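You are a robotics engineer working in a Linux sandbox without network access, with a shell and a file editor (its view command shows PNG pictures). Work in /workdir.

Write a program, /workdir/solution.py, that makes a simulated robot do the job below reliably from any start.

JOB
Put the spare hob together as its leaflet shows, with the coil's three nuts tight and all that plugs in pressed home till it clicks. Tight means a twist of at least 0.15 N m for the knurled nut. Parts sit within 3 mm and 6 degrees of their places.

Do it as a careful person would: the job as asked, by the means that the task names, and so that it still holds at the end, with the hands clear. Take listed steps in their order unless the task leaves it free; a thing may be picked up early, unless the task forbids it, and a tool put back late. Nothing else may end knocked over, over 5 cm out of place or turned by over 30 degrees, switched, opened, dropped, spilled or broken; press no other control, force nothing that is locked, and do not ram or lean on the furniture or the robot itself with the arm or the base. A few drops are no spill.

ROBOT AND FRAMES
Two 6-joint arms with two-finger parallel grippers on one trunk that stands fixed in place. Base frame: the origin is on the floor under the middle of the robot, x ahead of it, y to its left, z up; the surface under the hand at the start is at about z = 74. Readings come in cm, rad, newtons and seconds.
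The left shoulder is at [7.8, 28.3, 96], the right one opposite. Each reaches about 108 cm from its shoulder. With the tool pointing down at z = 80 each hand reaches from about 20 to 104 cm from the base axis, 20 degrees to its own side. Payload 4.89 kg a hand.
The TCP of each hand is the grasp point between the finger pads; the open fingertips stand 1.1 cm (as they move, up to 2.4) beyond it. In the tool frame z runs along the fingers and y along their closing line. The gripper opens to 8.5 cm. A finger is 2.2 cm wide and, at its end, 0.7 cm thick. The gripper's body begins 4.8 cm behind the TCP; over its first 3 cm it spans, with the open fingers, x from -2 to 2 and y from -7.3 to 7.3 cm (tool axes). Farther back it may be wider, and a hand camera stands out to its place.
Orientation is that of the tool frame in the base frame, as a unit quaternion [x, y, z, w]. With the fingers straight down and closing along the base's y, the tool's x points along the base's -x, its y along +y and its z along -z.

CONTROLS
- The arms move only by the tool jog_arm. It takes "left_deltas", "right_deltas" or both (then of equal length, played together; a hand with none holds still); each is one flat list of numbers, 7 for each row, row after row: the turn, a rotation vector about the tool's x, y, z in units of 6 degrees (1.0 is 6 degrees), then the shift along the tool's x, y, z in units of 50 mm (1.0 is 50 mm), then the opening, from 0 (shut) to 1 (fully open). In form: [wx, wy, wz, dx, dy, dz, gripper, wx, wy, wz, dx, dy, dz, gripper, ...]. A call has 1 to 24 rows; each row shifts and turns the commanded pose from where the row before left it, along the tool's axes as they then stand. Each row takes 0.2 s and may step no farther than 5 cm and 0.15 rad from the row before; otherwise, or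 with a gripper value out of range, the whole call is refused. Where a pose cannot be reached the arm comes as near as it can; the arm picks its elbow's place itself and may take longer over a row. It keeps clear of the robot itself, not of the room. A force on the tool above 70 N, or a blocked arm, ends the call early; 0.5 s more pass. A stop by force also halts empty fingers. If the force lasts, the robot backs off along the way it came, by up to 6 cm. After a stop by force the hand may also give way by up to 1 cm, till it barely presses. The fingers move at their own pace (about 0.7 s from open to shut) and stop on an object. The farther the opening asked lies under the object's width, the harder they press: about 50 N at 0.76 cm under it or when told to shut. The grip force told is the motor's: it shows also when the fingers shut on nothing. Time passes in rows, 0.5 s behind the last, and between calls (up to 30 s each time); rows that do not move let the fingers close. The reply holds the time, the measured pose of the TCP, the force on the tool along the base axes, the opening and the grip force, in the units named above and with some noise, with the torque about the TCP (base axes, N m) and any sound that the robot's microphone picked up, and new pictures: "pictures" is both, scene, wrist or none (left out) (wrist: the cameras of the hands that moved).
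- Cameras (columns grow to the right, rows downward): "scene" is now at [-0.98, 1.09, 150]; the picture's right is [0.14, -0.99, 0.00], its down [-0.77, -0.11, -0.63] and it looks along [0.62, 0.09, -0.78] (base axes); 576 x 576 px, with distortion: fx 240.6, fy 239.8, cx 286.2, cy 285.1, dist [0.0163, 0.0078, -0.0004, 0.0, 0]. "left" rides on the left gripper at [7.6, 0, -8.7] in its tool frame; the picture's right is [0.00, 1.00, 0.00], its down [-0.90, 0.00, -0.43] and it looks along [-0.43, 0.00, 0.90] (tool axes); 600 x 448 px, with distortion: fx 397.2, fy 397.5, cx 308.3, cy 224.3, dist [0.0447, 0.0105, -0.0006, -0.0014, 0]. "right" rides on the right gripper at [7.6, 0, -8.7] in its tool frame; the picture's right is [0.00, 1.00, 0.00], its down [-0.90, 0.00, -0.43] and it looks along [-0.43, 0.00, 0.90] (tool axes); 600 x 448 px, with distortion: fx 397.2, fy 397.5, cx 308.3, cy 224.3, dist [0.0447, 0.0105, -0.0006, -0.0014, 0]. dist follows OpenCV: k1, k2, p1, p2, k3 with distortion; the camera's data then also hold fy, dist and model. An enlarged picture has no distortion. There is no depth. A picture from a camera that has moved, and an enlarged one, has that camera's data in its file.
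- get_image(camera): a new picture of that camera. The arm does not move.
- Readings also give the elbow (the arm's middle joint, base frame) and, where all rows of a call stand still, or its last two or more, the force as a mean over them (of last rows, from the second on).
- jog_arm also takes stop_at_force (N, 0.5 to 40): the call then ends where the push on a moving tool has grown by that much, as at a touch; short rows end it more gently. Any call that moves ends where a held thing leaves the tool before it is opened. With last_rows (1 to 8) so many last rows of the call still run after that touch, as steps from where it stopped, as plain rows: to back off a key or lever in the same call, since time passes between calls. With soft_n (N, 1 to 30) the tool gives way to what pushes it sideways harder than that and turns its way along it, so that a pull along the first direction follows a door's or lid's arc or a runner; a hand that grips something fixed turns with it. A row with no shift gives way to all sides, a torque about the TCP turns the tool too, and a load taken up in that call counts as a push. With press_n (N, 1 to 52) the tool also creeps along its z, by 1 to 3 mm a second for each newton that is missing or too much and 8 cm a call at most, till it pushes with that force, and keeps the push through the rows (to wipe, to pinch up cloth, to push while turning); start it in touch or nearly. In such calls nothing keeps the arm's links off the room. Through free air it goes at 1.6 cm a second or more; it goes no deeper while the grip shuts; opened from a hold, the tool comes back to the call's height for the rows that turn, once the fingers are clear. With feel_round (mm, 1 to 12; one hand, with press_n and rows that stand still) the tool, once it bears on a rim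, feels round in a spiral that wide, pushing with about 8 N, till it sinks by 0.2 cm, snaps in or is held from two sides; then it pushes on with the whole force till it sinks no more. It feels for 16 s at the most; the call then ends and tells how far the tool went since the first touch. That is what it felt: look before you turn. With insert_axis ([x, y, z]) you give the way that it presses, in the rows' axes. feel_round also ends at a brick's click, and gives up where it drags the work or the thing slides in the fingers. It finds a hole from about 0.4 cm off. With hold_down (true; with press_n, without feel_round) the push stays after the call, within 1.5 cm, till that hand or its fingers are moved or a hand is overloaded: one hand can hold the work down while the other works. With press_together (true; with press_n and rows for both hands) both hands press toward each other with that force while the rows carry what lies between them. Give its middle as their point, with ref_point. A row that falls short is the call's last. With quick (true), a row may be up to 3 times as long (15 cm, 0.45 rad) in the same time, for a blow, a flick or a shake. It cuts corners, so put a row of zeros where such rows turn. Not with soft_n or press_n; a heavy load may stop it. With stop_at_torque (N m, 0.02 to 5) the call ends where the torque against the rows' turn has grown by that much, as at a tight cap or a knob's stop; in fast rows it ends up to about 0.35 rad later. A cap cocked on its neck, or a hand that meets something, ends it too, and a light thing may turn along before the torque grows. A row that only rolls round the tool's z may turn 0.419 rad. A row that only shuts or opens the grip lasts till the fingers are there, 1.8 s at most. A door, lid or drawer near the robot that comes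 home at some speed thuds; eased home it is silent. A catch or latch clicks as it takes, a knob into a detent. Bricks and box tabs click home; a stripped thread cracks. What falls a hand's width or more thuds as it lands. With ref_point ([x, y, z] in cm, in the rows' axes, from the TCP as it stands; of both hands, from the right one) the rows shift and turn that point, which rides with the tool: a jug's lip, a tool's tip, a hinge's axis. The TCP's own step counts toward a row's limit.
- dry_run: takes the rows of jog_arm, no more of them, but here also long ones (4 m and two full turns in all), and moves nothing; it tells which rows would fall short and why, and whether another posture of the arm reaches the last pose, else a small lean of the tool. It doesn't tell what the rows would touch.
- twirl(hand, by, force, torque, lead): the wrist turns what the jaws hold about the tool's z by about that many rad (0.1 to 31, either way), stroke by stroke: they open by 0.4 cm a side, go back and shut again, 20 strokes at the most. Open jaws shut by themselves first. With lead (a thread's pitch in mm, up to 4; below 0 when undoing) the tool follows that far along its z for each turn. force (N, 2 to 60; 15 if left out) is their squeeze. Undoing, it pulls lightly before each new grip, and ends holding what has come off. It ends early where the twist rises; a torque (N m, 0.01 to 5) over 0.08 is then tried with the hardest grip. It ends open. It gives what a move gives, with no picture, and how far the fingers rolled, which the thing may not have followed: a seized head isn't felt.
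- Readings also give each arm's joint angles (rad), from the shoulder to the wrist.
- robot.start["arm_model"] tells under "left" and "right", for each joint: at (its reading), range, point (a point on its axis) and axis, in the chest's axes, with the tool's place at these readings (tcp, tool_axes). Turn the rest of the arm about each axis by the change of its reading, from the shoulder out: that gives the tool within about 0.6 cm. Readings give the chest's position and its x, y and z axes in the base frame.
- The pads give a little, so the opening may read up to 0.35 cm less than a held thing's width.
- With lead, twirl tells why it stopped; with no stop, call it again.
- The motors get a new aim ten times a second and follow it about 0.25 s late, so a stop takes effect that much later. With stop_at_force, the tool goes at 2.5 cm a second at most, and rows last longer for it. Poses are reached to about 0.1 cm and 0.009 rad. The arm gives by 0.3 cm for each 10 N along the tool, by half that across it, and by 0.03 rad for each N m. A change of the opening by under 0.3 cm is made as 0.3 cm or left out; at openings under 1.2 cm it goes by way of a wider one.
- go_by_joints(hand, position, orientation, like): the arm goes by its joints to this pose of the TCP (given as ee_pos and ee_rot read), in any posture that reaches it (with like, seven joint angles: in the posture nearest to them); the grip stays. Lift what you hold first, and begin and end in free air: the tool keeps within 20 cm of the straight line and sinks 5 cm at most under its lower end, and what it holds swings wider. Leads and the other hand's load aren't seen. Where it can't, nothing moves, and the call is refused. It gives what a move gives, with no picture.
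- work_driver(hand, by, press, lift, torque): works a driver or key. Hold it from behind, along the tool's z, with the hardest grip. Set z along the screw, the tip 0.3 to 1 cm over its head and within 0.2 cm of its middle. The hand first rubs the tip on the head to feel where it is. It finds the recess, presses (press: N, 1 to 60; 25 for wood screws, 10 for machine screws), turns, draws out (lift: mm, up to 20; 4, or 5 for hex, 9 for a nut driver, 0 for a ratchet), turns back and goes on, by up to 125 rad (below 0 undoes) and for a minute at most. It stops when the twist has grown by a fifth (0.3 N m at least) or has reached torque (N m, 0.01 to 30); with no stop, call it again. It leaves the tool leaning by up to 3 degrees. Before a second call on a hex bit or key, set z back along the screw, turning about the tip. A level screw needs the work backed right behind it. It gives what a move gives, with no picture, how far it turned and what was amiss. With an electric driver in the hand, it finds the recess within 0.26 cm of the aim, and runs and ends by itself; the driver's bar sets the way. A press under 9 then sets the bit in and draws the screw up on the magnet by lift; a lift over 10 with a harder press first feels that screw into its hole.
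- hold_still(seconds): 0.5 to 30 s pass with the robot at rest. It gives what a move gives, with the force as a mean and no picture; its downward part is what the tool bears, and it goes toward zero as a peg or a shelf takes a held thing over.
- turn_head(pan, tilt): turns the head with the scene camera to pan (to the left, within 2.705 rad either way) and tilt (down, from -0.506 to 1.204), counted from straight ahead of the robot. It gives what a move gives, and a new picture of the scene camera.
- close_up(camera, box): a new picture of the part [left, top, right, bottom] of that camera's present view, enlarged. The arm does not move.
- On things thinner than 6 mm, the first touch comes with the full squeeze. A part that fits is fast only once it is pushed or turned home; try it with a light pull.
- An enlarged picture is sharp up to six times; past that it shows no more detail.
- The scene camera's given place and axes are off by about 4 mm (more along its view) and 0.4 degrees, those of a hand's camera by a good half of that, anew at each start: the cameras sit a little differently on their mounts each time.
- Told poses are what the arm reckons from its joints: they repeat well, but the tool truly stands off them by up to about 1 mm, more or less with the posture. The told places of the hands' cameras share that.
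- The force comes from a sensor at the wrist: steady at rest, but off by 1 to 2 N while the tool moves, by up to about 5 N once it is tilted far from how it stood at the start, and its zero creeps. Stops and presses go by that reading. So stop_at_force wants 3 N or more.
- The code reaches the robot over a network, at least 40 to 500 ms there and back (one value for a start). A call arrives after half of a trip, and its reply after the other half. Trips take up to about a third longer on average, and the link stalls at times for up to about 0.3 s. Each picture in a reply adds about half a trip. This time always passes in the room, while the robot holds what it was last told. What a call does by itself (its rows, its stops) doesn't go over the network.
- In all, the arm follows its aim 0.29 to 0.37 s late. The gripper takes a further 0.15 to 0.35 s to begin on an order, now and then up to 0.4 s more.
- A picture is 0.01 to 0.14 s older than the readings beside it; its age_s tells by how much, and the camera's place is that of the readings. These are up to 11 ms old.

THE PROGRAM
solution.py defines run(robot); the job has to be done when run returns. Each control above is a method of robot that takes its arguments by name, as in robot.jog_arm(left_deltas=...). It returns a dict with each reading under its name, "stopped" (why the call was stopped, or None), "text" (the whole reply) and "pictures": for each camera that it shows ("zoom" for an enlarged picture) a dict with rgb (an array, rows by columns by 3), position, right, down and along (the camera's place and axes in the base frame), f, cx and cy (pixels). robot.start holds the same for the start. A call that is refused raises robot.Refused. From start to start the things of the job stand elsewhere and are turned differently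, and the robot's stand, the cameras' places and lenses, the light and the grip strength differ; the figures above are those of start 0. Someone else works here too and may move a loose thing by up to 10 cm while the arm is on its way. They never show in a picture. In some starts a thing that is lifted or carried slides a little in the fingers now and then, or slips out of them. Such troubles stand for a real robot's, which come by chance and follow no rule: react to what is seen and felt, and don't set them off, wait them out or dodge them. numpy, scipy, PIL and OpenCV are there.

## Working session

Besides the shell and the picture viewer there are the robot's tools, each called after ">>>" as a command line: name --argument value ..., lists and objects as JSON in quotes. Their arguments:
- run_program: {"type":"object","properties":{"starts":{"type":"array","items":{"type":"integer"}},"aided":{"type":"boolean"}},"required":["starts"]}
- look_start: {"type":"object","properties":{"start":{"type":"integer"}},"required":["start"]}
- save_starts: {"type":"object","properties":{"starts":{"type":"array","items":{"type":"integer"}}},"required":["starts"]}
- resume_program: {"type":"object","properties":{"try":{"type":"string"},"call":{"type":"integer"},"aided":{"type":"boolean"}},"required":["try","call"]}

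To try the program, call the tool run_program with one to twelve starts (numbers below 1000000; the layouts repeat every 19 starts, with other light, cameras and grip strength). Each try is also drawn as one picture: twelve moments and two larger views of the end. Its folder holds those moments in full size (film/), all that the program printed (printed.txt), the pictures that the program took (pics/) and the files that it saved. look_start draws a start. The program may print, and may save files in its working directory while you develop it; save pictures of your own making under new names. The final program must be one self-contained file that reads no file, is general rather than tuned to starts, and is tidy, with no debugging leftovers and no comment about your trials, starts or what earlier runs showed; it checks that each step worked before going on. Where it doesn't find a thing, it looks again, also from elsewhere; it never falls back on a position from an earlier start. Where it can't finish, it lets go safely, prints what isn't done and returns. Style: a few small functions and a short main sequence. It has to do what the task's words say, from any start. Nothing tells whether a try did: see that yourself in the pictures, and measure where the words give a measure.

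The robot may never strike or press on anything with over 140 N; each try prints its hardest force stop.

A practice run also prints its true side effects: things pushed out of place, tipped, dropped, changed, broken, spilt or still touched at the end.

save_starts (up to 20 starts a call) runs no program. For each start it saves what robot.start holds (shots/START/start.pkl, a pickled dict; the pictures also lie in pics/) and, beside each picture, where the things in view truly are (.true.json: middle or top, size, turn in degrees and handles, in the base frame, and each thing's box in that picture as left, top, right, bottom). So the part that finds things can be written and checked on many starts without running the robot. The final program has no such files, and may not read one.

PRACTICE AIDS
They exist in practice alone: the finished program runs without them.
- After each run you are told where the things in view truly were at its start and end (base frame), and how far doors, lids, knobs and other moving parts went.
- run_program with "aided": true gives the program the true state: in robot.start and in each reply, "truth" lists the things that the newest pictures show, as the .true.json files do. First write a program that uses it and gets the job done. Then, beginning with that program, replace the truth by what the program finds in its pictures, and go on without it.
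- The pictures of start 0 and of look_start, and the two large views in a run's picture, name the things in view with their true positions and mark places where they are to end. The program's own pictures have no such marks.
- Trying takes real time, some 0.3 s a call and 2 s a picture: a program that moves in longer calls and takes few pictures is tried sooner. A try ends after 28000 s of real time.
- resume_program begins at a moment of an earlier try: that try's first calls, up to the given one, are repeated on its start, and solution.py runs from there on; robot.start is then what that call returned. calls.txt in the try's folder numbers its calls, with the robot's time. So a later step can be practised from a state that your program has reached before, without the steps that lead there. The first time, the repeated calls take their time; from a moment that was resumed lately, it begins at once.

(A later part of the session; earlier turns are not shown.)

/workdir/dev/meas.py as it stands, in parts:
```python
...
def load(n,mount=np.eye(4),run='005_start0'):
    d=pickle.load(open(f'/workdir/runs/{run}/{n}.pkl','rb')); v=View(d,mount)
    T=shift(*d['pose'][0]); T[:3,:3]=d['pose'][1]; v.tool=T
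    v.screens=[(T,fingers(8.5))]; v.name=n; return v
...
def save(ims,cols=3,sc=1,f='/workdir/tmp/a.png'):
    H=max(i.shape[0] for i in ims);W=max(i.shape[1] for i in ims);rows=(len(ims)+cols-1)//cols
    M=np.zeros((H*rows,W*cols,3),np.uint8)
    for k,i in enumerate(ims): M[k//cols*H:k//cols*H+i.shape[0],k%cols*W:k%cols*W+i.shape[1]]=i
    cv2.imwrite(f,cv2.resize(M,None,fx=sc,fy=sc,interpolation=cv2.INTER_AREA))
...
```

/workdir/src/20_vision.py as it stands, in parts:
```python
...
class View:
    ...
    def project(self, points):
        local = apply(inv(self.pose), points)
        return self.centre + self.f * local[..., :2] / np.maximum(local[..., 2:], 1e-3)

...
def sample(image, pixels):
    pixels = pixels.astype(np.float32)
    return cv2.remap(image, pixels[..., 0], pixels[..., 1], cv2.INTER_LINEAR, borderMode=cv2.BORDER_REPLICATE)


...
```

```bash
cd /workdir && cat src/10_geometry.py src/20_vision.py
```

```text
import cv2
import numpy as np
from scipy.optimize import least_squares
from scipy.spatial import cKDTree
from scipy.spatial.transform import Rotation

# Lengths are in cm and angles in degrees. A pose is a 4 x 4 matrix.
X, Y, Z = np.eye(3)


class Trouble(Exception):
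    """A step did not work."""


# ---------------------------------------------------------------- poses

def shift(x=0.0, y=0.0, z=0.0):
    pose = np.eye(4)
    pose[:3, 3] = x, y, z
    return pose


def turn(vector):
    pose = np.eye(4)
    pose[:3, :3] = Rotation.from_rotvec(np.radians(vector)).as_matrix()
    return pose


def turn_of(pose):
    return np.degrees(Rotation.from_matrix(pose[:3, :3]).as_rotvec())


def flat(x, y, z, yaw=0.0):
    return shift(x, y, z) @ turn(Z * yaw)


def yaw_of(pose):
    """Heading of a pose, taken from its y axis."""
    return np.degrees(np.arctan2(-pose[0, 1], pose[1, 1]))


def nudged(pose, step):
    """The pose shifted by step[:3] and turned about its origin by step[3:], in outer axes."""
    return shift(*(pose[:3, 3] + step[:3])) @ turn(step[3:]) @ shift(*-pose[:3, 3]) @ pose


def apply(pose, points):
    return np.asarray(points, float) @ pose[:3, :3].T + pose[:3, 3]


def wrapped(angle, period=360.0):
    return (angle + period / 2) % period - period / 2


inv = np.linalg.inv
norm = np.linalg.norm


# ---------------------------------------------------------------- shapes

def box(x, y, bottom, top, length, width):
    return False, np.array([x, y, (bottom + top) / 2]), np.array([length, width, top - bottom]) / 2


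def rod(x, y, bottom, top, diameter):
    return True, np.array([x, y, (bottom + top) / 2]), np.array([diameter, diameter, top - bottom]) / 2


def segment(a, b, pitch):
    """Points and tangents along a straight edge, without its ends."""
    count = max(2, round(norm(b - a) / pitch))
    points = a + (b - a) * ((np.arange(count) + 0.5) / count)[:, None]
    return np.c_[points, np.tile((b - a) / norm(b - a), (count, 1))]


def circle(x, y, z, diameter, pitch=0.1):
    angle = np.linspace(0, 2 * np.pi, max(12, round(np.pi * diameter / pitch)), endpoint=False)
    c, s = np.cos(angle), np.sin(angle)
    return np.c_[x + c * diameter / 2, y + s * diameter / 2, z + 0 * c, -s, c, 0 * c]


def rectangle(x, y, z, length, width, pitch=0.2):
    corners = np.array([[1, 1, 0], [-1, 1, 0], [-1, -1, 0], [1, -1, 0]]) * [length / 2, width / 2, 0] + [x, y, z]
    return np.vstack([segment(corners[i - 1], corners[i], pitch) for i in range(4)])


def blocked(points, eye, solids):
    """Which points have a solid between them and the eye."""
    way = eye - points + 1e-9
    hit = np.zeros(len(points), bool)
    for is_round, middle, half in solids:
        start, half = points - middle, half - 0.015
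        ends = np.sort([(-half - start) / way, (half - start) / way], axis=0)
        near, far = ends[0].max(1), ends[1].min(1)
        if is_round:
            a, b = (way[:, :2] ** 2).sum(1), (way[:, :2] * start[:, :2]).sum(1)
            root = np.sqrt(np.maximum(b * b - a * ((start[:, :2] ** 2).sum(1) - half[0] ** 2), 0))
            near, far = np.maximum(near, (-b - root) / a), np.minimum(far, (-b + root) / a)
        hit |= (near < far) & (far > 0)
    return hit


class Shape:
    """Boxes and upright rods, with further edges (marks) and thin bright lines drawn on them.

    The plain solids hide what is behind them, but their own edges are not looked for.
    """

    def __init__(self, solids=(), marks=(), lines=(), plain=(), pitch=0.12):
        self.solids, self.pitch = list(solids) + list(plain), pitch
        self.rods = [solid for solid in solids if solid[0]]
        self.lines = np.vstack([np.zeros((0, 6)), *lines])
        edges = [np.zeros((0, 6)), *marks]
        for is_round, middle, half in solids:
            for z in (middle[2] - half[2], middle[2] + half[2]):
                edges.append(circle(*middle[:2], z, 2 * half[0], pitch) if is_round
                             else rectangle(*middle[:2], z, *2 * half[:2], pitch))
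            if not is_round:
                edges += [segment(middle + half * [i, j, -1], middle + half * [i, j, 1], pitch)
                          for i in (-1, 1) for j in (-1, 1)]
        self.edges = np.vstack(edges)

    def outline(self, eye):
        """Points, tangents and is-a-line flags of the edges that an eye (in the shape's axes) sees."""
        edges = [self.lines, self.edges]
        for _, middle, half in self.rods:
            away = eye - middle
            if norm(away[:2]) > 1.2 * half[0]:
                for side in (-1, 1):
                    angle = np.arctan2(away[1], away[0]) + side * np.arccos(half[0] / norm(away[:2]))
                    rim = middle + half[0] * np.array([np.cos(angle), np.sin(angle), 0])
                    edges.append(segment(rim - half[2] * Z, rim + half[2] * Z, self.pitch))
        edges = np.vstack(edges)
        seen = ~blocked(edges[:, :3], eye, self.solids)
        return edges[seen, :3], edges[seen, 3:], (np.arange(len(edges)) < len(self.lines))[seen]


# ---------------------------------------------------------------- fitting shapes to pictures

class View:
    """An undistorted picture, its camera's pose and the solids that stand in its way."""

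    def __init__(self, picture, mount=np.eye(4), screens=()):
        axes = np.array([picture["right"], picture["down"], picture["along"]]).T
        self.told = shift(*picture["position"])
        self.told[:3, :3] = Rotation.from_matrix(axes).as_matrix()
        self.pose = self.told @ mount
        self.f, self.centre = picture["f"], np.array([picture["cx"], picture["cy"]])
        self.rgb = picture["rgb"].astype(np.float32)
        self.size = np.array(self.rgb.shape[1::-1])
        self.screens = list(screens)
        self.blurs = {}

    @property
    def eye(self):
        return self.pose[:3, 3]

    def project(self, points):
        local = apply(inv(self.pose), points)
        return self.centre + self.f * local[..., :2] / np.maximum(local[..., 2:], 1e-3)

    def ground(self, pixels, z):
        """Where the rays through these pixels meet the level z."""
        flat_rays = (np.asarray(pixels, float) - self.centre) / self.f
        rays = np.concatenate([flat_rays, np.ones_like(flat_rays[..., :1])], -1) @ self.pose[:3, :3].T
        return self.eye + rays * (z - self.eye[2]) / rays[..., 2:]

    def scale(self, point):
        """Pixels per cm at a point."""
        return self.f / max(apply(inv(self.pose), point)[2], 1.0)

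    def shows(self, points, margin=3):
        pixels = self.project(points)
        seen = ((pixels > margin) & (pixels < self.size - 1 - margin)).all(1)
        for pose, solids in self.screens:
            seen &= ~blocked(apply(inv(pose), points), apply(inv(pose), self.eye), solids)
        return seen

    def tones(self, blur):
        """The picture on a scale that weighs dark and light edges alike."""
        blur = round(2 ** (round(2 * np.log2(blur)) / 2), 2)
        if blur not in self.blurs:
            self.blurs[blur] = cv2.GaussianBlur(np.log(self.rgb + 0.25 * np.median(self.rgb) + 5), (0, 0), blur)
        return self.blurs[blur]

    def outline(self, shape, pose):
        """The visible edge points of a shape, with their pixels, normals there and line flags."""
        points, tangents, is_line = shape.outline(apply(inv(pose), self.eye))
        seen = self.shows(apply(pose, points))
        points, tangents, is_line = points[seen], tangents[seen], is_line[seen]
        pixels = self.project(apply(pose, points))
        along = self.project(apply(pose, points + 0.01 * tangents)) - pixels
        return points, pixels, along[:, ::-1] * [-1, 1] / (norm(along, axis=1)[:, None] + 1e-9), is_line


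def sample(image, pixels):
    pixels = pixels.astype(np.float32)
    return cv2.remap(image, pixels[..., 0], pixels[..., 1], cv2.INTER_LINEAR, borderMode=cv2.BORDER_REPLICATE)


def match(view, shape, pose, reach):
    """For each visible edge point: the nearby edge in the picture, its normal and its strength (0 to 1)."""
    points, pixels, normals, is_line = view.outline(shape, pose)
    if len(points) == 0:
        return points, pixels, normals, np.zeros(0)
    scale = view.scale(apply(pose, points.mean(0)))
    step = max(reach * scale / 8, 0.5)
    offsets = np.arange(-10, 11) * step
    blur = max(0.7 * step, 0.8, 0.012 * scale)
    spots = pixels[:, None] + normals[:, None] * offsets[:, None]
    along = (normals[:, ::-1] * [-1, 1])[:, None] * 1.5 * blur
    tones = sum(sample(view.tones(blur), spots + side * along) for side in (-1, 0, 1)) / 3
    response = norm(tones[:, 2:] - tones[:, :-2], axis=2) * blur / step
    if is_line.any():
        wide = max(blur, 0.035 * scale)
        across = normals[is_line, None] * 2 * wide
        mid, left, right = (sample(view.tones(wide), spots[is_line, 1:-1] + side * across).sum(2) for side in (0, -1, 1))
        response[is_line] = np.maximum(2 * mid - left - right - 0.5 * abs(left - right), 0) / 3
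    peaks = (response[:, 1:-1] >= response[:, :-2]) & (response[:, 1:-1] > response[:, 2:])
    worth = peaks * np.sqrt(response[:, 1:-1]) * np.exp(-0.5 * (np.arange(-8, 9) / 6) ** 2)
    best, rows = worth.argmax(1) + 1, np.arange(len(points))
    before, top, after = (response[rows, best + k] for k in (-1, 0, 1))
    fine = np.clip(0.5 * (before - after) / np.minimum(before - 2 * top + after, -1e-9), -0.5, 0.5)
    strength = np.clip((top - 0.02) / 0.1, 0, 1) * (worth.max(1) > 0)
    return points, pixels + normals * ((best - 9 + fine) * step)[:, None], normals, strength


def misfit(view, pose, found):
    """How far (cm) each matched edge lies from where the pose puts it."""
    points, pixels, normals, _ = found
    placed = apply(pose, points)
    return ((view.project(placed) - pixels) * normals).sum(1) / view.scale(placed.mean(0))


ON_TABLE = np.array([3, 3, 0, 0, 0, 30.0])


def fit(views, shape, pose, slack=ON_TABLE, reaches=(0.4, 0.3, 0.2, 0.12, 0.07, 0.05)):
    """Refine a pose on the edges in some views. Slack says how far each of its six values may be off.

    Returns the pose and the share of the shape's edges that was found in place.
    """
    free, moved = np.flatnonzero(slack), np.zeros(6)
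    for reach in reaches:
        matches = [(view, match(view, shape, nudged(pose, moved), reach)) for view in views]
        matches = [(view, found) for view, found in matches if len(found[0]) > 8]
        if not matches:
            return pose, 0.0
        strength = np.concatenate([found[3] for _, found in matches])

        def errors(step):
            return np.concatenate([misfit(view, nudged(pose, step), found) for view, found in matches])

        for _ in range(3):
            error = errors(moved)
            slopes = np.array([errors(moved + 0.01 * np.eye(6)[k]) - error for k in free]).T / 0.01
            weighted = slopes.T * strength / (1 + (3 * error / reach) ** 2) ** 2 / 0.06 ** 2
            prior = 1 / slack[free] ** 2
            moved[free] -= np.linalg.solve(weighted @ slopes + np.diag(prior), weighted @ error + prior * moved[free])
    near = max(0.04, 1.0 / min(view.scale(pose[:3, 3]) for view, _ in matches))
    return nudged(pose, moved), float(np.mean(strength * np.exp(-0.5 * (errors(moved) / near) ** 2)))
```

```bash
cd /workdir && for f in dev/*.py tmp/d6.py solution.py; do echo "=== $f"; cat $f; done
```

```text
=== dev/base0.py
import numpy as np, cv2, pickle, time
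from scipy.spatial.transform import Rotation as Rot
CAMP=np.array([7.6,0,-8.7])
def Rz(a): return Rot.from_euler('z',a,degrees=True).as_matrix()
def Ry(a): return Rot.from_euler('y',a,degrees=True).as_matrix()
def Rx(a): return Rot.from_euler('x',a,degrees=True).as_matrix()
DOWN=np.diag([-1.,1,-1])
def down(yaw=0,tilt=0): return Rz(yaw)@DOWN@Ry(tilt)
class Bot:
    def __init__(s,robot):
        s.r=robot; s.last=robot.start; s.g={h:min(1,robot.start[h+'_finger_gap']/8.5) for h in('left','right')}; s.log=[]
    def pose(s,h): return np.array(s.last[h+'_ee_pos']),Rot.from_quat(s.last[h+'_ee_rot']).as_matrix()
    def call(s,name,**k):
        t=time.time()
        r=getattr(s.r,name)(**k)
        if 'left_ee_pos' in r: s.last=r
        s.dt=time.time()-t
        return r
    def move(s,h,p=None,R=None,g=None,step=4.,tail=0,pictures='none',**k):
        p0,R0=s.pose(h)
        p=p0 if p is None else np.array(p,float); R=R0 if R is None else R
        if g is not None: s.g[h]=g/8.5
        rv=Rot.from_matrix(R0.T@R).as_rotvec()
        n=max(1,int(np.ceil(max(np.linalg.norm(p-p0)/step,np.linalg.norm(rv)/0.14))))
        rows=[];Rc=R0
        for i in range(n):
            rows.append(list(rv/n/np.radians(6))+list(Rc.T@(p-p0)/n/5)+[s.g[h]])
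            Rc=Rc@Rot.from_rotvec(rv/n).as_matrix()
        rows+=[[0]*6+[s.g[h]]]*tail
        for i in range(0,len(rows),24):
            r=s.call('jog_arm',**{h+'_deltas':[float(x) for row in rows[i:i+24] for x in row]},pictures=pictures,**k)
            if r['stopped']: break
        q,Q=s.pose(h)
        print(f"t={r['time']:.1f} rt={s.dt:.1f}",h,'n',n,'to',p.round(2),'err',(q-p).round(2),np.degrees(Rot.from_matrix(Q@R.T).as_rotvec()).round(2),'F',r[h+'_force'],'gap',r[h+'_finger_gap'],r[h+'_gripper_force'],r['stopped'])
        return r
    def aim(s,h,target,dist,yaw=0,tilt=0,**k):
        R=down(yaw,tilt); al=R@np.array([-.432,0,.902])
        return s.move(h,np.array(target)-al*dist-R@CAMP,R,**k)
    def shot(s,h,name,box=None):
        r=s.call('get_image',camera=h) if box is None else s.call('close_up',camera=h,box=box)
        pic=r['pictures'][h if box is None else 'zoom']
        pic=dict(pic); pic['pose']=s.pose(h) if h!='scene' else None; pic['truth']=r.get('truth'); pic['joints']=s.last.get(h+'_joint angles')
        pickle.dump(pic,open(name+'.pkl','wb'))
        cv2.imwrite(name+'.png',pic['rgb'][:,:,::-1])
        print(name,pic['rgb'].shape,'rt',round(s.dt,1),[t['name'] for t in r.get('truth',[])] if box is None else '')
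        return pic
    def zoom(s,h,name,z,c=(308,224)):
        w,hh=300/z,224/z; c=(min(max(c[0],w),600-w),min(max(c[1],hh),448-hh))
        return s.shot(h,name,[int(c[0]-w),int(c[1]-hh),int(c[0]+w),int(c[1]+hh)])
=== dev/cam0.py
import numpy as np, cv2, pickle
def proj(pic,P):
    P=np.atleast_2d(P)-pic['position']
    x=P@pic['right']/(P@pic['along']); y=P@pic['down']/(P@pic['along'])
    d=pic.get('dist')
    if d is not None:
        k1,k2,p1,p2,k3=d; r2=x*x+y*y; k=1+k1*r2+k2*r2*r2
        x,y=x*k+2*p1*x*y+p2*(r2+2*x*x), y*k+p1*(r2+2*y*y)+2*p2*x*y
    return np.c_[pic['cx']+pic['f']*x,pic['cy']+pic.get('fy',pic['f'])*y]
def ortho(pic,x0,x1,y0,y1,z,s):
    xs=np.arange(x1,x0,-1/s); ys=np.arange(y1,y0,-1/s)
    X,Y=np.meshgrid(xs,ys,indexing='ij')
    uv=proj(pic,np.c_[X.ravel(),Y.ravel(),np.full(X.size,z)]).reshape(*X.shape,2).astype(np.float32)
    return cv2.remap(pic['rgb'],uv[...,0],uv[...,1],cv2.INTER_CUBIC)
=== dev/kin0.py
def arm(h,p,R):
    s=1 if h=='left' else -1
    W=np.array(p,float)-24.18*R[:,2]-[6,42*s,96]
    r2=W[0]**2+W[1]**2-13.4**2
    if r2<0: return None
    hd=np.arctan2(W[1],W[0])+s*np.arctan2(13.4,np.sqrt(r2))
    u=np.array([np.cos(hd),np.sin(hd),0]); n=np.array([-u[1],u[0],0])
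    a=np.cross(R[:,2],n); a/=np.linalg.norm(a)
    w2=W-10.03*a; w1=w2+12.7*s*n
    r,z=w1@u,w1[2]; c=(r*r+z*z-42.5**2-39.2**2)/(2*42.5*39.2)
    if c>1: return None
    q3=np.arccos(c); q2=np.arctan2(r,z)-np.arctan2(39.2*np.sin(q3),42.5+39.2*c)
    q4=q2+q3+np.arctan2(a[2],a@u)
    q5=np.arccos(-s*R[:,2]@n)
    q6=s*np.arctan2(-a@R[:,1],-a@R[:,0])
    return np.array([-s*hd,q2,0,q3,q4,q5,q6]),w1+[6,42*s,96]
=== dev/meas.py
import sys,glob,pickle,os
for f in sorted(glob.glob('/workdir/src/[12]*.py')): exec(compile(open(f).read(),f,'exec'))
CAM=np.eye(4); CAM[:3,:3]=np.array([[0,1,0],[-.902,0,-.432],[-.432,0,.902]]).T; CAM[:3,3]=7.6,0,-8.7
def fingers(gap):
    tip=1.1+np.sqrt(5.75**2-(gap/2-.567)**2)-4.4
    return [b for s in(-1,1) for b in(box(0,s*(gap/2+.45),tip-4,tip+.15,2.6,1.2),box(0,s*(gap/2+1.8),tip-7,tip-1.5,4,3.2))]
def load(n,mount=np.eye(4),run='005_start0'):
    d=pickle.load(open(f'/workdir/runs/{run}/{n}.pkl','rb')); v=View(d,mount)
    T=shift(*d['pose'][0]); T[:3,:3]=d['pose'][1]; v.tool=T
    v.screens=[(T,fingers(8.5))]; v.name=n; return v
def draw(v,items,gamma=.75):
    im=(255*(np.clip(v.rgb[:,:,::-1],0,255)/255.)**gamma).astype(np.uint8).copy()
    for sh,T in items:
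        for u in v.outline(sh,T)[1]: cv2.circle(im,tuple((u*16).astype(int)),13,(255,0,255),-1,cv2.LINE_AA,4)
    cv2.putText(im,getattr(v,'name',''),(4,14),0,.45,(0,255,255),1)
    return im
def save(ims,cols=3,sc=1,f='/workdir/tmp/a.png'):
    H=max(i.shape[0] for i in ims);W=max(i.shape[1] for i in ims);rows=(len(ims)+cols-1)//cols
    M=np.zeros((H*rows,W*cols,3),np.uint8)
    for k,i in enumerate(ims): M[k//cols*H:k//cols*H+i.shape[0],k%cols*W:k%cols*W+i.shape[1]]=i
    cv2.imwrite(f,cv2.resize(M,None,fx=sc,fy=sc,interpolation=cv2.INTER_AREA))
np.set_printoptions(precision=3,suppress=True,linewidth=160)
def M(p): return shift(*p[:3])@turn(p[3:6])
def dims(vs,fn,par,T0,free=(0,1,5),reaches=(.3,.2,.12,.08,.05),fixed={},quiet=False):
    names=list(par); p=np.r_[np.zeros(6),[par[k] for k in names]]; p0=p.copy()
    idx=list(free)+list(range(6,len(p)))
    mk=lambda q: fn(**dict(zip(names,q[6:])),**fixed)
    for reach in reaches:
        sh=mk(p); T=nudged(T0,p[:6]); ms=[match(v,sh,T,reach) for v in vs]
        def res(z):
            q=p.copy(); q[idx]=z; sh2=mk(q); T2=nudged(T0,q[:6]); o=[]
            for v,m in zip(vs,ms):
                if len(m[0])==0: continue
                P,px,n,_=v.outline(sh2,T2); i=cKDTree(np.c_[P,.3*n*n[:,:1],.3*n[:,1]**2]).query(np.c_[m[0],.3*m[2]*m[2][:,:1],.3*m[2][:,1]**2])[1]
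                o.append(((px[i]-m[1])*n[i]).sum(1)/v.scale(T2[:3,3])*m[3])
            return np.r_[np.concatenate(o),(z-p0[idx])*.05]
        def jac(z):
            return np.array([(res(z+.01*e)-res(z-.01*e))/.02 for e in np.eye(len(z))]).T
        r=least_squares(res,p[idx],jac,loss='cauchy',f_scale=reach/4,max_nfev=4); p[idx]=r.x
    T=nudged(T0,p[:6]); sh=mk(p)
    if not quiet: print(T[:3,3],turn_of(T).round(2),{k:round(float(x),3) for k,x in zip(names,p[6:])},'score',[round(fit([v],sh,T,reaches=(.05,))[1],2) for v in vs])
    return sh,T
=== dev/mont.py
import sys,cv2,numpy as np
# usage: mont.py out cols scale files...
out,cols,sc=sys.argv[1],int(sys.argv[2]),float(sys.argv[3])
ims=[]
for f in sys.argv[4:]:
    im=cv2.imread(f)
    if im is None: print('missing',f); continue
    im=cv2.resize(im,None,fx=sc,fy=sc,interpolation=cv2.INTER_AREA if sc<1 else cv2.INTER_CUBIC)
    im=(255*(im/255.)**0.75).astype(np.uint8)
    cv2.putText(im,f.split('/')[-1][:-4],(4,14),0,0.45,(0,255,255),1); ims.append(im)
H=max(i.shape[0] for i in ims);W=max(i.shape[1] for i in ims)
rows=(len(ims)+cols-1)//cols
M=np.zeros((H*rows,W*cols,3),np.uint8)
for k,i in enumerate(ims): M[k//cols*H:k//cols*H+i.shape[0],k%cols*W:k%cols*W+i.shape[1]]=i
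cv2.imwrite(out,M)
=== tmp/d6.py
exec(open('dev/meas.py').read())
ML,MR,TB=pickle.load(open('tmp/mounts.pkl','rb'))
def tip(g): return 1.1+np.sqrt(5.75**2-(g/2-.567)**2)-4.4
A=np.array
def fm(g,hw=1.07,t1=.13,t2=.62,z1=.43,z0=3.71,t0=0,fine=True,a=0,b=0):
    T=tip(g)+a*(g/8.5)+b*(g/8.5)**2; m=[]
    for s in(-1,1):
        P=lambda x,t,z:A([x,s*(g/2+t),T-z])
        m+=[segment(P(hw,t2,z1+.1),P(hw,t2,z1+.7),.06),segment(P(hw,.1,z1),P(hw,.55,z1),.05),segment(P(-hw,t0,.8),P(-hw,t0,3.4),.12)]
        if fine: m+=[segment(P(hw,t,z1+.8),P(hw,t,3.5),.12) for t in(t1,t2)]+[segment(P(hw,.2,z0),P(hw,.55,z0),.05)]
    return Shape(marks=m)
G=[8.53,5.05,2.05]
vs=[load(n,ML,'006_start0') for n in['fing8.5','fing5z','fing2z']]
for v in vs: v.screens=[]
T0=vs[0].tool@shift(0,0,-.18)
names=['hw','t1','t2','z1','z0','t0','a','b']; p=np.r_[np.zeros(6),1.07,.13,.62,.43,3.71,0,0,0]; p0=p.copy()
for reach in(.08,.06,.05,.04):
    ms=[]
    for v,g in zip(vs,G):
        sh=fm(g,**dict(zip(names,p[6:]))); m=match(v,sh,T0@M(p),reach); ms.append((cKDTree(sh.edges[:,:3]).query(m[0])[1],m))
    def res(q):
        return np.concatenate([misfit(v,T0@M(q),(fm(g,**dict(zip(names,q[6:]))).edges[i,:3],)+m[1:])*m[3] for v,g,(i,m) in zip(vs,G,ms)]+[(q-p0)*np.r_[.1,.1,.1,.01,.01,.01,[.1]*8]])
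    def jac(z): return np.array([(res(z+.001*e)-res(z-.001*e))/.002 for e in np.eye(len(z))]).T
    r=least_squares(res,p,jac,loss='cauchy',f_scale=.01,max_nfev=10); p=r.x
    print(p[:6],dict(zip(names,p[6:].round(3).tolist())),np.median(abs(r.fun)))
print('true cam in tool',(inv(T0@M(p))@vs[0].pose)[:3,3])
kw=dict(zip(names,p[6:]))
for s in range(19):
    d=pickle.load(open(f'shots/{s}/start.pkl','rb'))
    for h in('left','right'):
        pic=dict(d['pictures'][h]); K=A([[pic['f'],0,pic['cx']],[0,pic['fy'],pic['cy']],[0,0,1]]); K2=K.copy(); K2[1,1]=pic['f']
        pic['rgb']=cv2.undistort(pic['rgb'],K,pic['dist'],None,K2); v=View(pic)
        T=shift(*d[h+'_ee_pos']); T[:3,:3]=Rotation.from_quat(d[h+'_ee_rot']).as_matrix(); g=d[h+'_finger_gap']
        T1,s1=fit([v],fm(g,**kw,fine=False),T,A([.3,.3,.3,.2,.2,.2]),(.5,.3,.2,.1))
        T2,s2=fit([v],fm(g,**kw),T1,A([.3,.3,.3,1,1,1]),(.08,.06,.05,.04))
        if s<7 or s2<.75: print(s,h,'told',(inv(T)@v.told)[:3,3],'true',(inv(T2)@v.told)[:3,3],turn_of(inv(T)@T2),round(s1,2),round(s2,2))
        if s==0: print('   board-based',(inv(T)@v.told@(ML if h=='left' else MR))[:3,3], turn_of(inv(T)@v.told@inv(ML if h=='left' else MR)@inv(v.told)@T))
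=== solution.py
import numpy as np, cv2, pickle, time
from scipy.spatial.transform import Rotation as Rot
CAMP=np.array([7.6,0,-8.7])
def Rz(a): return Rot.from_euler('z',a,degrees=True).as_matrix()
def Ry(a): return Rot.from_euler('y',a,degrees=True).as_matrix()
def Rx(a): return Rot.from_euler('x',a,degrees=True).as_matrix()
DOWN=np.diag([-1.,1,-1])
def down(yaw=0,tilt=0): return Rz(yaw)@DOWN@Ry(tilt)
class Bot:
    def __init__(s,robot):
        s.r=robot; s.last=robot.start; s.g={h:min(1,robot.start[h+'_finger_gap']/8.5) for h in('left','right')}; s.log=[]
    def pose(s,h): return np.array(s.last[h+'_ee_pos']),Rot.from_quat(s.last[h+'_ee_rot']).as_matrix()
    def call(s,name,**k):
        t=time.time()
        r=getattr(s.r,name)(**k)
        if 'left_ee_pos' in r: s.last=r
        s.dt=time.time()-t
        return r
    def move(s,h,p=None,R=None,g=None,step=4.,tail=0,pictures='none',**k):
        p0,R0=s.pose(h)
        p=p0 if p is None else np.array(p,float); R=R0 if R is None else R
        if g is not None: s.g[h]=g/8.5
        rv=Rot.from_matrix(R0.T@R).as_rotvec()
        n=max(1,int(np.ceil(max(np.linalg.norm(p-p0)/step,np.linalg.norm(rv)/0.14))))
        rows=[];Rc=R0
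        for i in range(n):
            rows.append(list(rv/n/np.radians(6))+list(Rc.T@(p-p0)/n/5)+[s.g[h]])
            Rc=Rc@Rot.from_rotvec(rv/n).as_matrix()
        rows+=[[0]*6+[s.g[h]]]*tail
        for i in range(0,len(rows),24):
            r=s.call('jog_arm',**{h+'_deltas':[float(x) for row in rows[i:i+24] for x in row]},pictures=pictures,**k)
            if r['stopped']: break
        q,Q=s.pose(h)
        print(f"t={r['time']:.1f} rt={s.dt:.1f}",h,'n',n,'to',p.round(2),'err',(q-p).round(2),np.degrees(Rot.from_matrix(Q@R.T).as_rotvec()).round(2),'F',r[h+'_force'],'gap',r[h+'_finger_gap'],r[h+'_gripper_force'],r['stopped'])
        return r
    def aim(s,h,target,dist,yaw=0,tilt=0,**k):
        R=down(yaw,tilt); al=R@np.array([-.432,0,.902])
        return s.move(h,np.array(target)-al*dist-R@CAMP,R,**k)
    def shot(s,h,name,box=None):
        r=s.call('get_image',camera=h) if box is None else s.call('close_up',camera=h,box=box)
        pic=r['pictures'][h if box is None else 'zoom']
        pic=dict(pic); pic['pose']=s.pose(h) if h!='scene' else None; pic['truth']=r.get('truth'); pic['joints']=s.last.get(h+'_joint angles')
        pickle.dump(pic,open(name+'.pkl','wb'))
        cv2.imwrite(name+'.png',pic['rgb'][:,:,::-1])
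        print(name,pic['rgb'].shape,'rt',round(s.dt,1),[t['name'] for t in r.get('truth',[])] if box is None else '')
        return pic
    def zoom(s,h,name,z,c=(308,224)):
        w,hh=300/z,224/z; c=(min(max(c[0],w),600-w),min(max(c[1],hh),448-hh))
        return s.shot(h,name,[int(c[0]-w),int(c[1]-hh),int(c[0]+w),int(c[1]+hh)])
def arm(h,p,R):
    s=1 if h=='left' else -1
    W=np.array(p,float)-24.18*R[:,2]-[6,42*s,96]
    r2=W[0]**2+W[1]**2-13.4**2
    if r2<0: return None
    hd=np.arctan2(W[1],W[0])+s*np.arctan2(13.4,np.sqrt(r2))
    u=np.array([np.cos(hd),np.sin(hd),0]); n=np.array([-u[1],u[0],0])
    a=np.cross(R[:,2],n); a/=np.linalg.norm(a)
    w2=W-10.03*a; w1=w2+12.7*s*n
    r,z=w1@u,w1[2]; c=(r*r+z*z-42.5**2-39.2**2)/(2*42.5*39.2)
    if c>1: return None
    q3=np.arccos(c); q2=np.arctan2(r,z)-np.arctan2(39.2*np.sin(q3),42.5+39.2*c)
    q4=q2+q3+np.arctan2(a[2],a@u)
    q5=np.arccos(-s*R[:,2]@n)
    q6=s*np.arctan2(-a@R[:,1],-a@R[:,0])
    return np.array([-s*hd,q2,0,q3,q4,q5,q6]),w1+[6,42*s,96]
def run(robot):
    b=Bot(robot)
    b.move('right',[50,-20,105],Rz(90)@down(0,-62))
    b.move('left',[50,20,100],down(90),g=3,tail=3)
    b.zoom('right','hand0',1.3,(300,250)); print(robot.close_up(camera='right',box=[0,0,100,100]).keys())
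    b.move('left',[50,20,100],down(0),g=3,tail=3)
    b.zoom('right','hand1',1.3,(300,250))
    b.move('right',[45,-35,105],down())
    b.move('left',[80,14,86],down(0),g=3)
    for ax,n in((1,16),(0,14),(2,20)):
        p00,R00=b.pose('left')
        for i in range(n):
            d=[0]*6+[b.g['left']]; d[3+ax]=.025/5 if ax<2 else .05/5
            r=b.call('jog_arm',left_deltas=d,pictures='none'); p,R=b.pose('left'); print(ax,i,(p-p00).round(2),np.degrees(Rot.from_matrix(R@R00.T).as_rotvec()).round(2),r['left_joint angles'])
```

```bash
cd /workdir && head -c 2500 runs/007_start0/printed.txt; ls runs/007_start0 runs/007_start1 runs/005_start0 runs/006_start0 runs/003_start0; ls -la --time-style=full-iso runs/007_start0/printed.txt runs/007_start1/printed.txt runs/007_start0/hand0.png runs/007_start1/hand0.png; python3 dev/mont.py tmp/a.png 2 1.3 runs/007_start0/hand0.png runs/007_start0/hand1.png
```

```text
t=3.5 rt=2.1 right n 14 to [ 50. -20. 105.] err [ 0.06 -0.01  0.05] [ 0.12 -0.14 -0.08] F [0.1, 0.2, -0.5] gap 8.53 0.0 None
t=7.3 rt=2.2 left n 12 to [ 50.  20. 100.] err [0.   0.04 0.07] [-0.16  0.    0.16] F [-0.3, 0.3, -0.1] gap 2.94 0.1 None
hand0 (447, 600, 3) rt 0.7 
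dict_keys(['stopped', 'text', '4.58 times; it has an f, cx and cy of its own', 'truth', 'pictures'])
t=11.6 rt=2.1 left n 12 to [ 50.  20. 100.] err [ 0.01  0.02 -0.1 ] [0. 0. 0.] F [-0.6, 0.1, 0.5] gap 2.94 0.0 None
hand1 (447, 600, 3) rt 0.5 
t=15.6 rt=2.2 right n 14 to [ 45. -35. 105.] err [ 0.05 -0.04  0.  ] [ 0.   -0.11  0.23] F [-0.7, 1.3, 0.8] gap 8.53 0.0 None
t=18.2 rt=1.8 left n 9 to [80. 14. 86.] err [-0.06 -0.09  0.02] [0.11 0.23 0.  ] F [0.3, 0.1, 0.5] gap 2.94 0.1 None
1 0 [-0.03  0.03 -0.03] [-0.11 -0.23  0.  ] [0.192, 0.834, 0.0, 1.112, 1.946, 1.571, 0.192]
1 1 [-0.03  0.03 -0.03] [-0.11 -0.23  0.  ] [0.192, 0.834, 0.0, 1.112, 1.946, 1.571, 0.192]
1 2 [-0.03  0.13 -0.04] [-0.11 -0.23  0.  ] [0.192, 0.833, 0.0, 1.115, 1.946, 1.571, 0.19]
1 3 [-0.03  0.13 -0.03] [-0.11 -0.23  0.  ] [0.192, 0.833, 0.0, 1.114, 1.946, 1.571, 0.19]
1 4 [-0.03  0.13 -0.03] [-0.11 -0.23  0.  ] [0.192, 0.833, 0.0, 1.115, 1.946, 1.571, 0.19]
1 5 [-0.03  0.13 -0.03] [-0.11 -0.23  0.  ] [0.192, 0.833, 0.0, 1.115, 1.946, 1.571, 0.19]
1 6 [-0.03  0.13 -0.04] [-0.11 -0.23  0.  ] [0.192, 0.833, 0.0, 1.115, 1.946, 1.571, 0.19]
1 7 [-0.06  0.23 -0.01] [-0.11 -0.23  0.  ] [0.19, 0.831, 0.0, 1.117, 1.948, 1.571, 0.19]
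1 8 [-0.06  0.23  0.  ] [-0.11 -0.23  0.  ] [0.19, 0.831, 0.0, 1.117, 1.948, 1.571, 0.19]
1 9 [-0.06  0.23  0.  ] [-0.11 -0.23  0.  ] [0.19, 0.831, 0.0, 1.117, 1.948, 1.571, 0.19]
1 10 [-0.06  0.23  0.  ] [-0.11 -0.23  0.  ] [0.19, 0.831, 0.0, 1.117, 1.948, 1.571, 0.19]
1 11 [-0.06  0.23  0.  ] [-0.11 -0.23  0.  ] [0.19, 0.831, 0.0, 1.117, 1.948, 1.571, 0.19]
1 12 [ 0.05  0.34 -0.01] [-0.11 -0.23  0.  ] [0.188, 0.833, 0.0, 1.115, 1.946, 1.571, 0.188]
1 13 [ 0.05  0.33 -0.01] [-0.11 -0.23  0.  ] [0.188, 0.833, 0.0, 1.115, 1.946, 1.571, 0.188]
1 14 [ 0.05  0.33 -0.01] [-0.11 -0.23  0.  ] [0.188, 0.833, 0.0, 1.115, 1.946, 1.571, 0.188]
1 15 [ 0.05  0.33 -0.01] [-0.11 -0.23  0.  ] [0.188, 0.833, 0.0, 1.115, 1.946, 1.571, 0.188]
0 0 [0. 0. 0.] [0. 0. 0.] [0.188, 0.833, 0.0, 1.115, 1.946, 1.571, 0.188]
0 1 [-0.12 -0.03 -0.01] [0. 0. 0.] [0.188, 0.829, 0.0, 1.119, 1.948, 1.571, 0.188]
0 2 [-0.11 -0.03 -0.01] [0. 0. 0.] [0.188, 0.831, 0.0, 1.119, 1.948, 1.571, 0.188]
0 3 [-0.11 -0.02 -0.01] [0. 0. 0.]runs/003_start0:
board_top.pkl
board_top.png
board_top0.pkl
board_top0.png
board_top1.pkl
board_top1.png
board_top2.pkl
board_top2.png
board_top3.pkl
board_top3.png
board_top4.pkl
board_top4.png
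board_top5.pkl
board_top5.png
calls.txt
cap_z.pkl
cap_z.png
cap_z2.pkl
cap_z2.png
coil_z.pkl
coil_z.png
cover.pkl
cover.png
cover_z.pkl
cover_z.png
ctl.pkl
ctl.png
ctl_z.pkl
ctl_z.png
ctl_z2.pkl
ctl_z2.png
ctl_z3.pkl
ctl_z3.png
ctl_z4.pkl
ctl_z4.png
fan_z.pkl
fan_z.png
film
film.png
filt_z.pkl
filt_z.png
fuse.pkl
fuse.png
fuse_z.pkl
fuse_z.png
knob.pkl
knob.png
knob_z.pkl
knob_z.png
leaf.pkl
leaf.png
pics
printed.txt
sink_z.pkl
sink_z.png
solution.py

runs/005_start0:
boss_0.pkl
boss_0.png
boss_1.pkl
boss_1.png
cal_0.pkl
cal_0.png
cal_1.pkl
cal_1.png
cal_2.pkl
cal_2.png
cal_3.pkl
cal_3.png
cal_4.pkl
cal_4.png
cal_5.pkl
cal_5.png
cal_6.pkl
cal_6.png
cal_7.pkl
cal_7.png
cal_8.pkl
cal_8.png
cal_9.pkl
cal_9.png
calls.txt
choke_0.pkl
choke_0.png
choke_1.pkl
choke_1.png
choke_2.pkl
choke_2.png
clip_0.pkl
clip_0.png
clip_1.pkl
clip_1.png
clip_2.pkl
clip_2.png
clip_3.pkl
clip_3.png
coil_1.pkl
coil_1.png
coil_2.pkl
coil_2.png
coil_3.pkl
coil_3.png
cover_0.pkl
cover_0.png
cover_1.pkl
cover_1.png
cover_2.pkl
cover_2.png
cover_3.pkl
cover_3.png
cover_4.pkl
cover_4.png
ctl_0.pkl
ctl_0.png
ctl_1.pkl
ctl_1.png
ctl_2.pkl
ctl_2.png
ctl_3.pkl
ctl_3.png
ctl_4.pkl
ctl_4.png
fan_0.pkl
fan_0.png
fan_1.pkl
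fan_1.png
far_0.pkl
far_0.png
far_1.pkl
far_1.png
far_2.pkl
far_2.png
far_3.pkl
far_3.png
film
film.png
filt_0.pkl
filt_0.png
filt_1.pkl
filt_1.png
filt_2.pkl
filt_2.png
fuse_1.pkl
fuse_1.png
fuse_2.pkl
fuse_2.png
fuse_3.pkl
fuse_3.png
fuse_4.pkl
fuse_4.png
hand0.pkl
hand0.png
hand1.pkl
hand1.png
hand2.pkl
hand2.png
knob_0.pkl
knob_0.png
knob_1.pkl
knob_1.png
knob_2.pkl
knob_2.png
mill_0.pkl
mill_0.png
mill_1.pkl
mill_1.png
near_0.pkl
near_0.png
near_1.pkl
near_1.png
nut_0.pkl
nut_0.png
nut_1.pkl
nut_1.png
nut_2.pkl
nut_2.png
pics
printed.txt
rcal_0.pkl
rcal_0.png
rcal_1.pkl
rcal_1.png
rcal_2.pkl
rcal_2.png
rcal_3.pkl
rcal_3.png
rcal_4.pkl
rcal_4.png
red_0.pkl
red_0.png
red_1.pkl
red_1.png
red_2.pkl
red_2.png
relay_0.pkl
relay_0.png
relay_1.pkl
relay_1.png
relay_2.pkl
relay_2.png
ridge_0.pkl
ridge_0.png
ridge_1.pkl
ridge_1.png
ridge_2.pkl
ridge_2.png
rim0.pkl
rim0.png
sink_1.pkl
sink_1.png
sink_2.pkl
sink_2.png
sink_3.pkl
sink_3.png
solution.py
spacer_0.pkl
spacer_0.png
spacer_1.pkl
spacer_1.png

runs/006_start0:
after.pkl
after.png
calls.txt
cov0.pkl
cov0.png
cov1.pkl
cov1.png
cov2.pkl
cov2.png
cov3.pkl
cov3.png
film
film.png
fing0.pkl
fing0.png
fing0z.pkl
fing0z.png
fing2.pkl
fing2.png
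fing2z.pkl
fing2z.png
fing5.pkl
fing5.png
fing5z.pkl
fing5z.png
fing8.5.pkl
fing8.5.png
fing8.5z.pkl
fing8.5z.png
pics
printed.txt
rim.pkl
rim.png
solution.py

runs/007_start0:
calls.txt
film
film.png
hand0.pkl
hand0.png
hand1.pkl
hand1.png
pics
printed.txt
solution.py

runs/007_start1:
calls.txt
film
film.png
hand0.pkl
hand0.png
hand1.pkl
hand1.png
pics
printed.txt
solution.py
-rw-r--r-- 1 agent agent 345701 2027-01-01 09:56:21.823413961 +0000 runs/007_start0/hand0.png
-rw-r--r-- 1 agent agent   5043 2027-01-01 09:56:58.142754782 +0000 runs/007_start0/printed.txt
-rw-r--r-- 1 agent agent 385652 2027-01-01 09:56:22.467413988 +0000 runs/007_start1/hand0.png
-rw-r--r-- 1 agent agent   5177 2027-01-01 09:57:03.800562488 +0000 runs/007_start1/printed.txt
```

View /workdir/tmp/a.png

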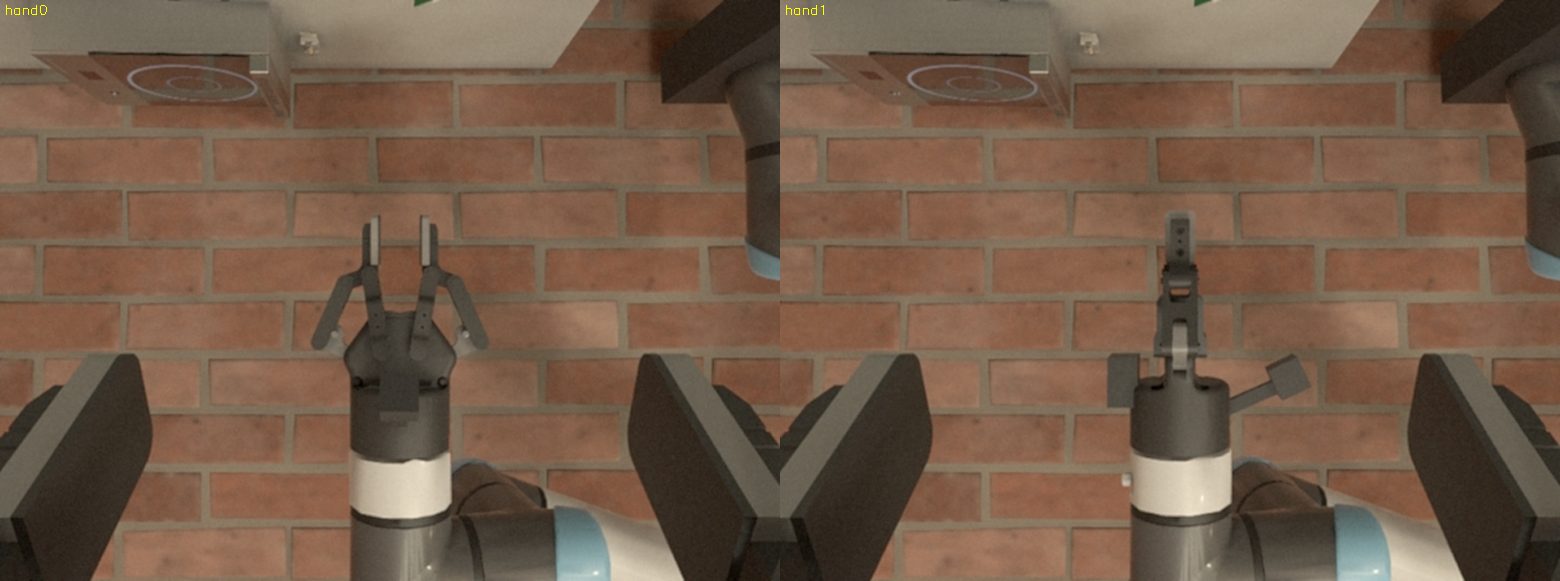

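View /workdir/start0/pics/000_scene.png

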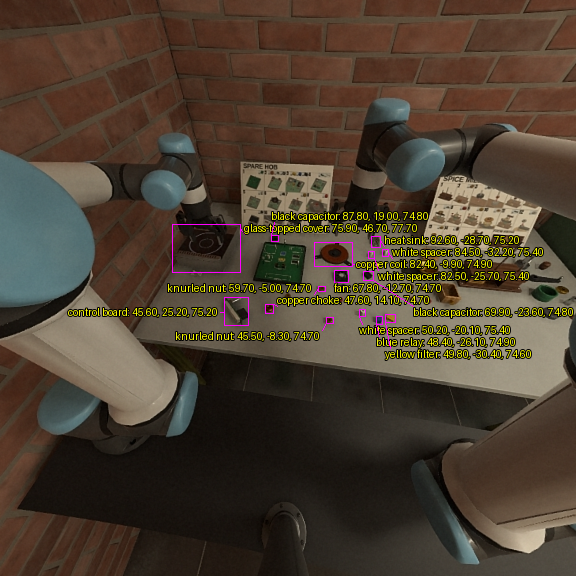

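```bash
cd /workdir && cat > tmp/h.py <<'E'
exec(open('dev/meas.py').read())
ML,MR,TB=pickle.load(open('tmp/mounts.pkl','rb'))
ims=[]
for n,p,yaw in(('hand0',[50,20.04,100.07],90),('hand1',[50.01,20.02,99.9],0)):
    v=load(n,MR,'007_start0')
    # plane y=20 : x horizontally, z vertically
    s=40
    xs=np.arange(-12,12,1/s); zs=np.arange(-18,4,1/s)
    XX,ZZ=np.meshgrid(xs,zs)
    P=np.stack([p[0]+XX,p[1]+0*XX,p[2]-ZZ],-1)
    im=sample(v.rgb,v.project(P))[:,:,::-1]
    im=(255*(im/255)**.6).astype(np.uint8).copy()
    for x in range(-12,12): 
        cv2.line(im,((x+12)*s,0),((x+12)*s,2000),(0,255,255) if x%5==0 else (0,120,120),1); cv2.putText(im,str(x),((x+12)*s+2,12),0,.4,(255,255,255))
    for z in range(-18,4): 
        cv2.line(im,(0,(z+18)*s),(2000,(z+18)*s),(0,255,255) if z%5==0 else (0,120,120),1); cv2.putText(im,str(z),(2,(z+18)*s-2),0,.4,(255,255,255))
    ims.append(im)
save(ims,2)
E
python3 tmp/h.py; tail -c 2300 runs/007_start0/printed.txt
```

```text
0. 0.] [0.188, 0.827, 0.0, 1.126, 1.951, 1.571, 0.188]
0 7 [-0.24  0.08  0.  ] [0. 0. 0.] [0.188, 0.827, 0.0, 1.126, 1.951, 1.571, 0.188]
0 8 [-0.24  0.08  0.  ] [0. 0. 0.] [0.188, 0.827, 0.0, 1.126, 1.951, 1.571, 0.188]
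0 9 [-0.23  0.08  0.  ] [0. 0. 0.] [0.188, 0.827, 0.0, 1.126, 1.951, 1.571, 0.188]
0 10 [-0.24  0.08  0.  ] [0. 0. 0.] [0.188, 0.827, 0.0, 1.126, 1.951, 1.571, 0.188]
0 11 [-0.33  0.06  0.  ] [0. 0. 0.] [0.188, 0.824, 0.0, 1.129, 1.953, 1.571, 0.188]
0 12 [-0.33  0.07  0.  ] [0. 0. 0.] [0.188, 0.824, 0.0, 1.129, 1.953, 1.571, 0.188]
0 13 [-0.33  0.07  0.  ] [0. 0. 0.] [0.188, 0.824, 0.0, 1.129, 1.953, 1.571, 0.188]
2 0 [ 0.   -0.01  0.  ] [0. 0. 0.] [0.188, 0.824, 0.0, 1.129, 1.953, 1.571, 0.188]
2 1 [ 0.01 -0.01 -0.1 ] [0. 0. 0.] [0.188, 0.826, 0.0, 1.129, 1.955, 1.571, 0.188]
2 2 [ 0.   -0.02 -0.1 ] [0. 0. 0.] [0.188, 0.826, 0.0, 1.129, 1.955, 1.571, 0.188]
2 3 [ 0.01  0.   -0.19] [0. 0. 0.] [0.188, 0.826, 0.0, 1.131, 1.957, 1.571, 0.188]
2 4 [ 0.   -0.01 -0.19] [0. 0. 0.] [0.188, 0.826, 0.0, 1.131, 1.957, 1.571, 0.188]
2 5 [ 0.01 -0.01 -0.32] [0. 0. 0.] [0.188, 0.827, 0.0, 1.133, 1.958, 1.571, 0.188]
2 6 [ 0.   -0.01 -0.32] [0. 0. 0.] [0.188, 0.827, 0.0, 1.133, 1.958, 1.571, 0.188]
2 7 [ 0.   -0.01 -0.4 ] [0. 0. 0.] [0.188, 0.829, 0.0, 1.133, 1.96, 1.571, 0.188]
2 8 [ 0.   0.  -0.4] [0. 0. 0.] [0.188, 0.829, 0.0, 1.133, 1.96, 1.571, 0.188]
2 9 [ 0.01  0.   -0.48] [0. 0. 0.] [0.188, 0.829, 0.0, 1.134, 1.962, 1.571, 0.188]
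2 10 [ 0.    0.   -0.48] [0. 0. 0.] [0.188, 0.829, 0.0, 1.134, 1.962, 1.571, 0.188]
2 11 [ 0.   0.  -0.6] [0. 0. 0.] [0.188, 0.831, 0.0, 1.134, 1.965, 1.571, 0.188]
2 12 [-0.01  0.   -0.6 ] [0. 0. 0.] [0.188, 0.831, 0.0, 1.134, 1.963, 1.571, 0.188]
2 13 [ 0.02 -0.01 -0.7 ] [0. 0. 0.] [0.188, 0.831, 0.0, 1.136, 1.967, 1.571, 0.188]
2 14 [ 0.01 -0.01 -0.69] [0. 0. 0.] [0.188, 0.831, 0.0, 1.136, 1.967, 1.571, 0.188]
2 15 [ 0.01 -0.01 -0.8 ] [0. 0. 0.] [0.188, 0.833, 0.0, 1.136, 1.969, 1.571, 0.188]
2 16 [ 0.01 -0.01 -0.8 ] [0. 0. 0.] [0.188, 0.833, 0.0, 1.136, 1.969, 1.571, 0.188]
2 17 [ 0.02  0.   -0.89] [0. 0. 0.] [0.188, 0.833, 0.0, 1.138, 1.97, 1.571, 0.188]
2 18 [ 0.02  0.   -0.88] [0. 0. 0.] [0.188, 0.833, 0.0, 1.138, 1.97, 1.571, 0.188]
2 19 [ 0.    0.   -0.98] [0. 0. 0.] [0.188, 0.834, 0.0, 1.138, 1.972, 1.571, 0.188]
```

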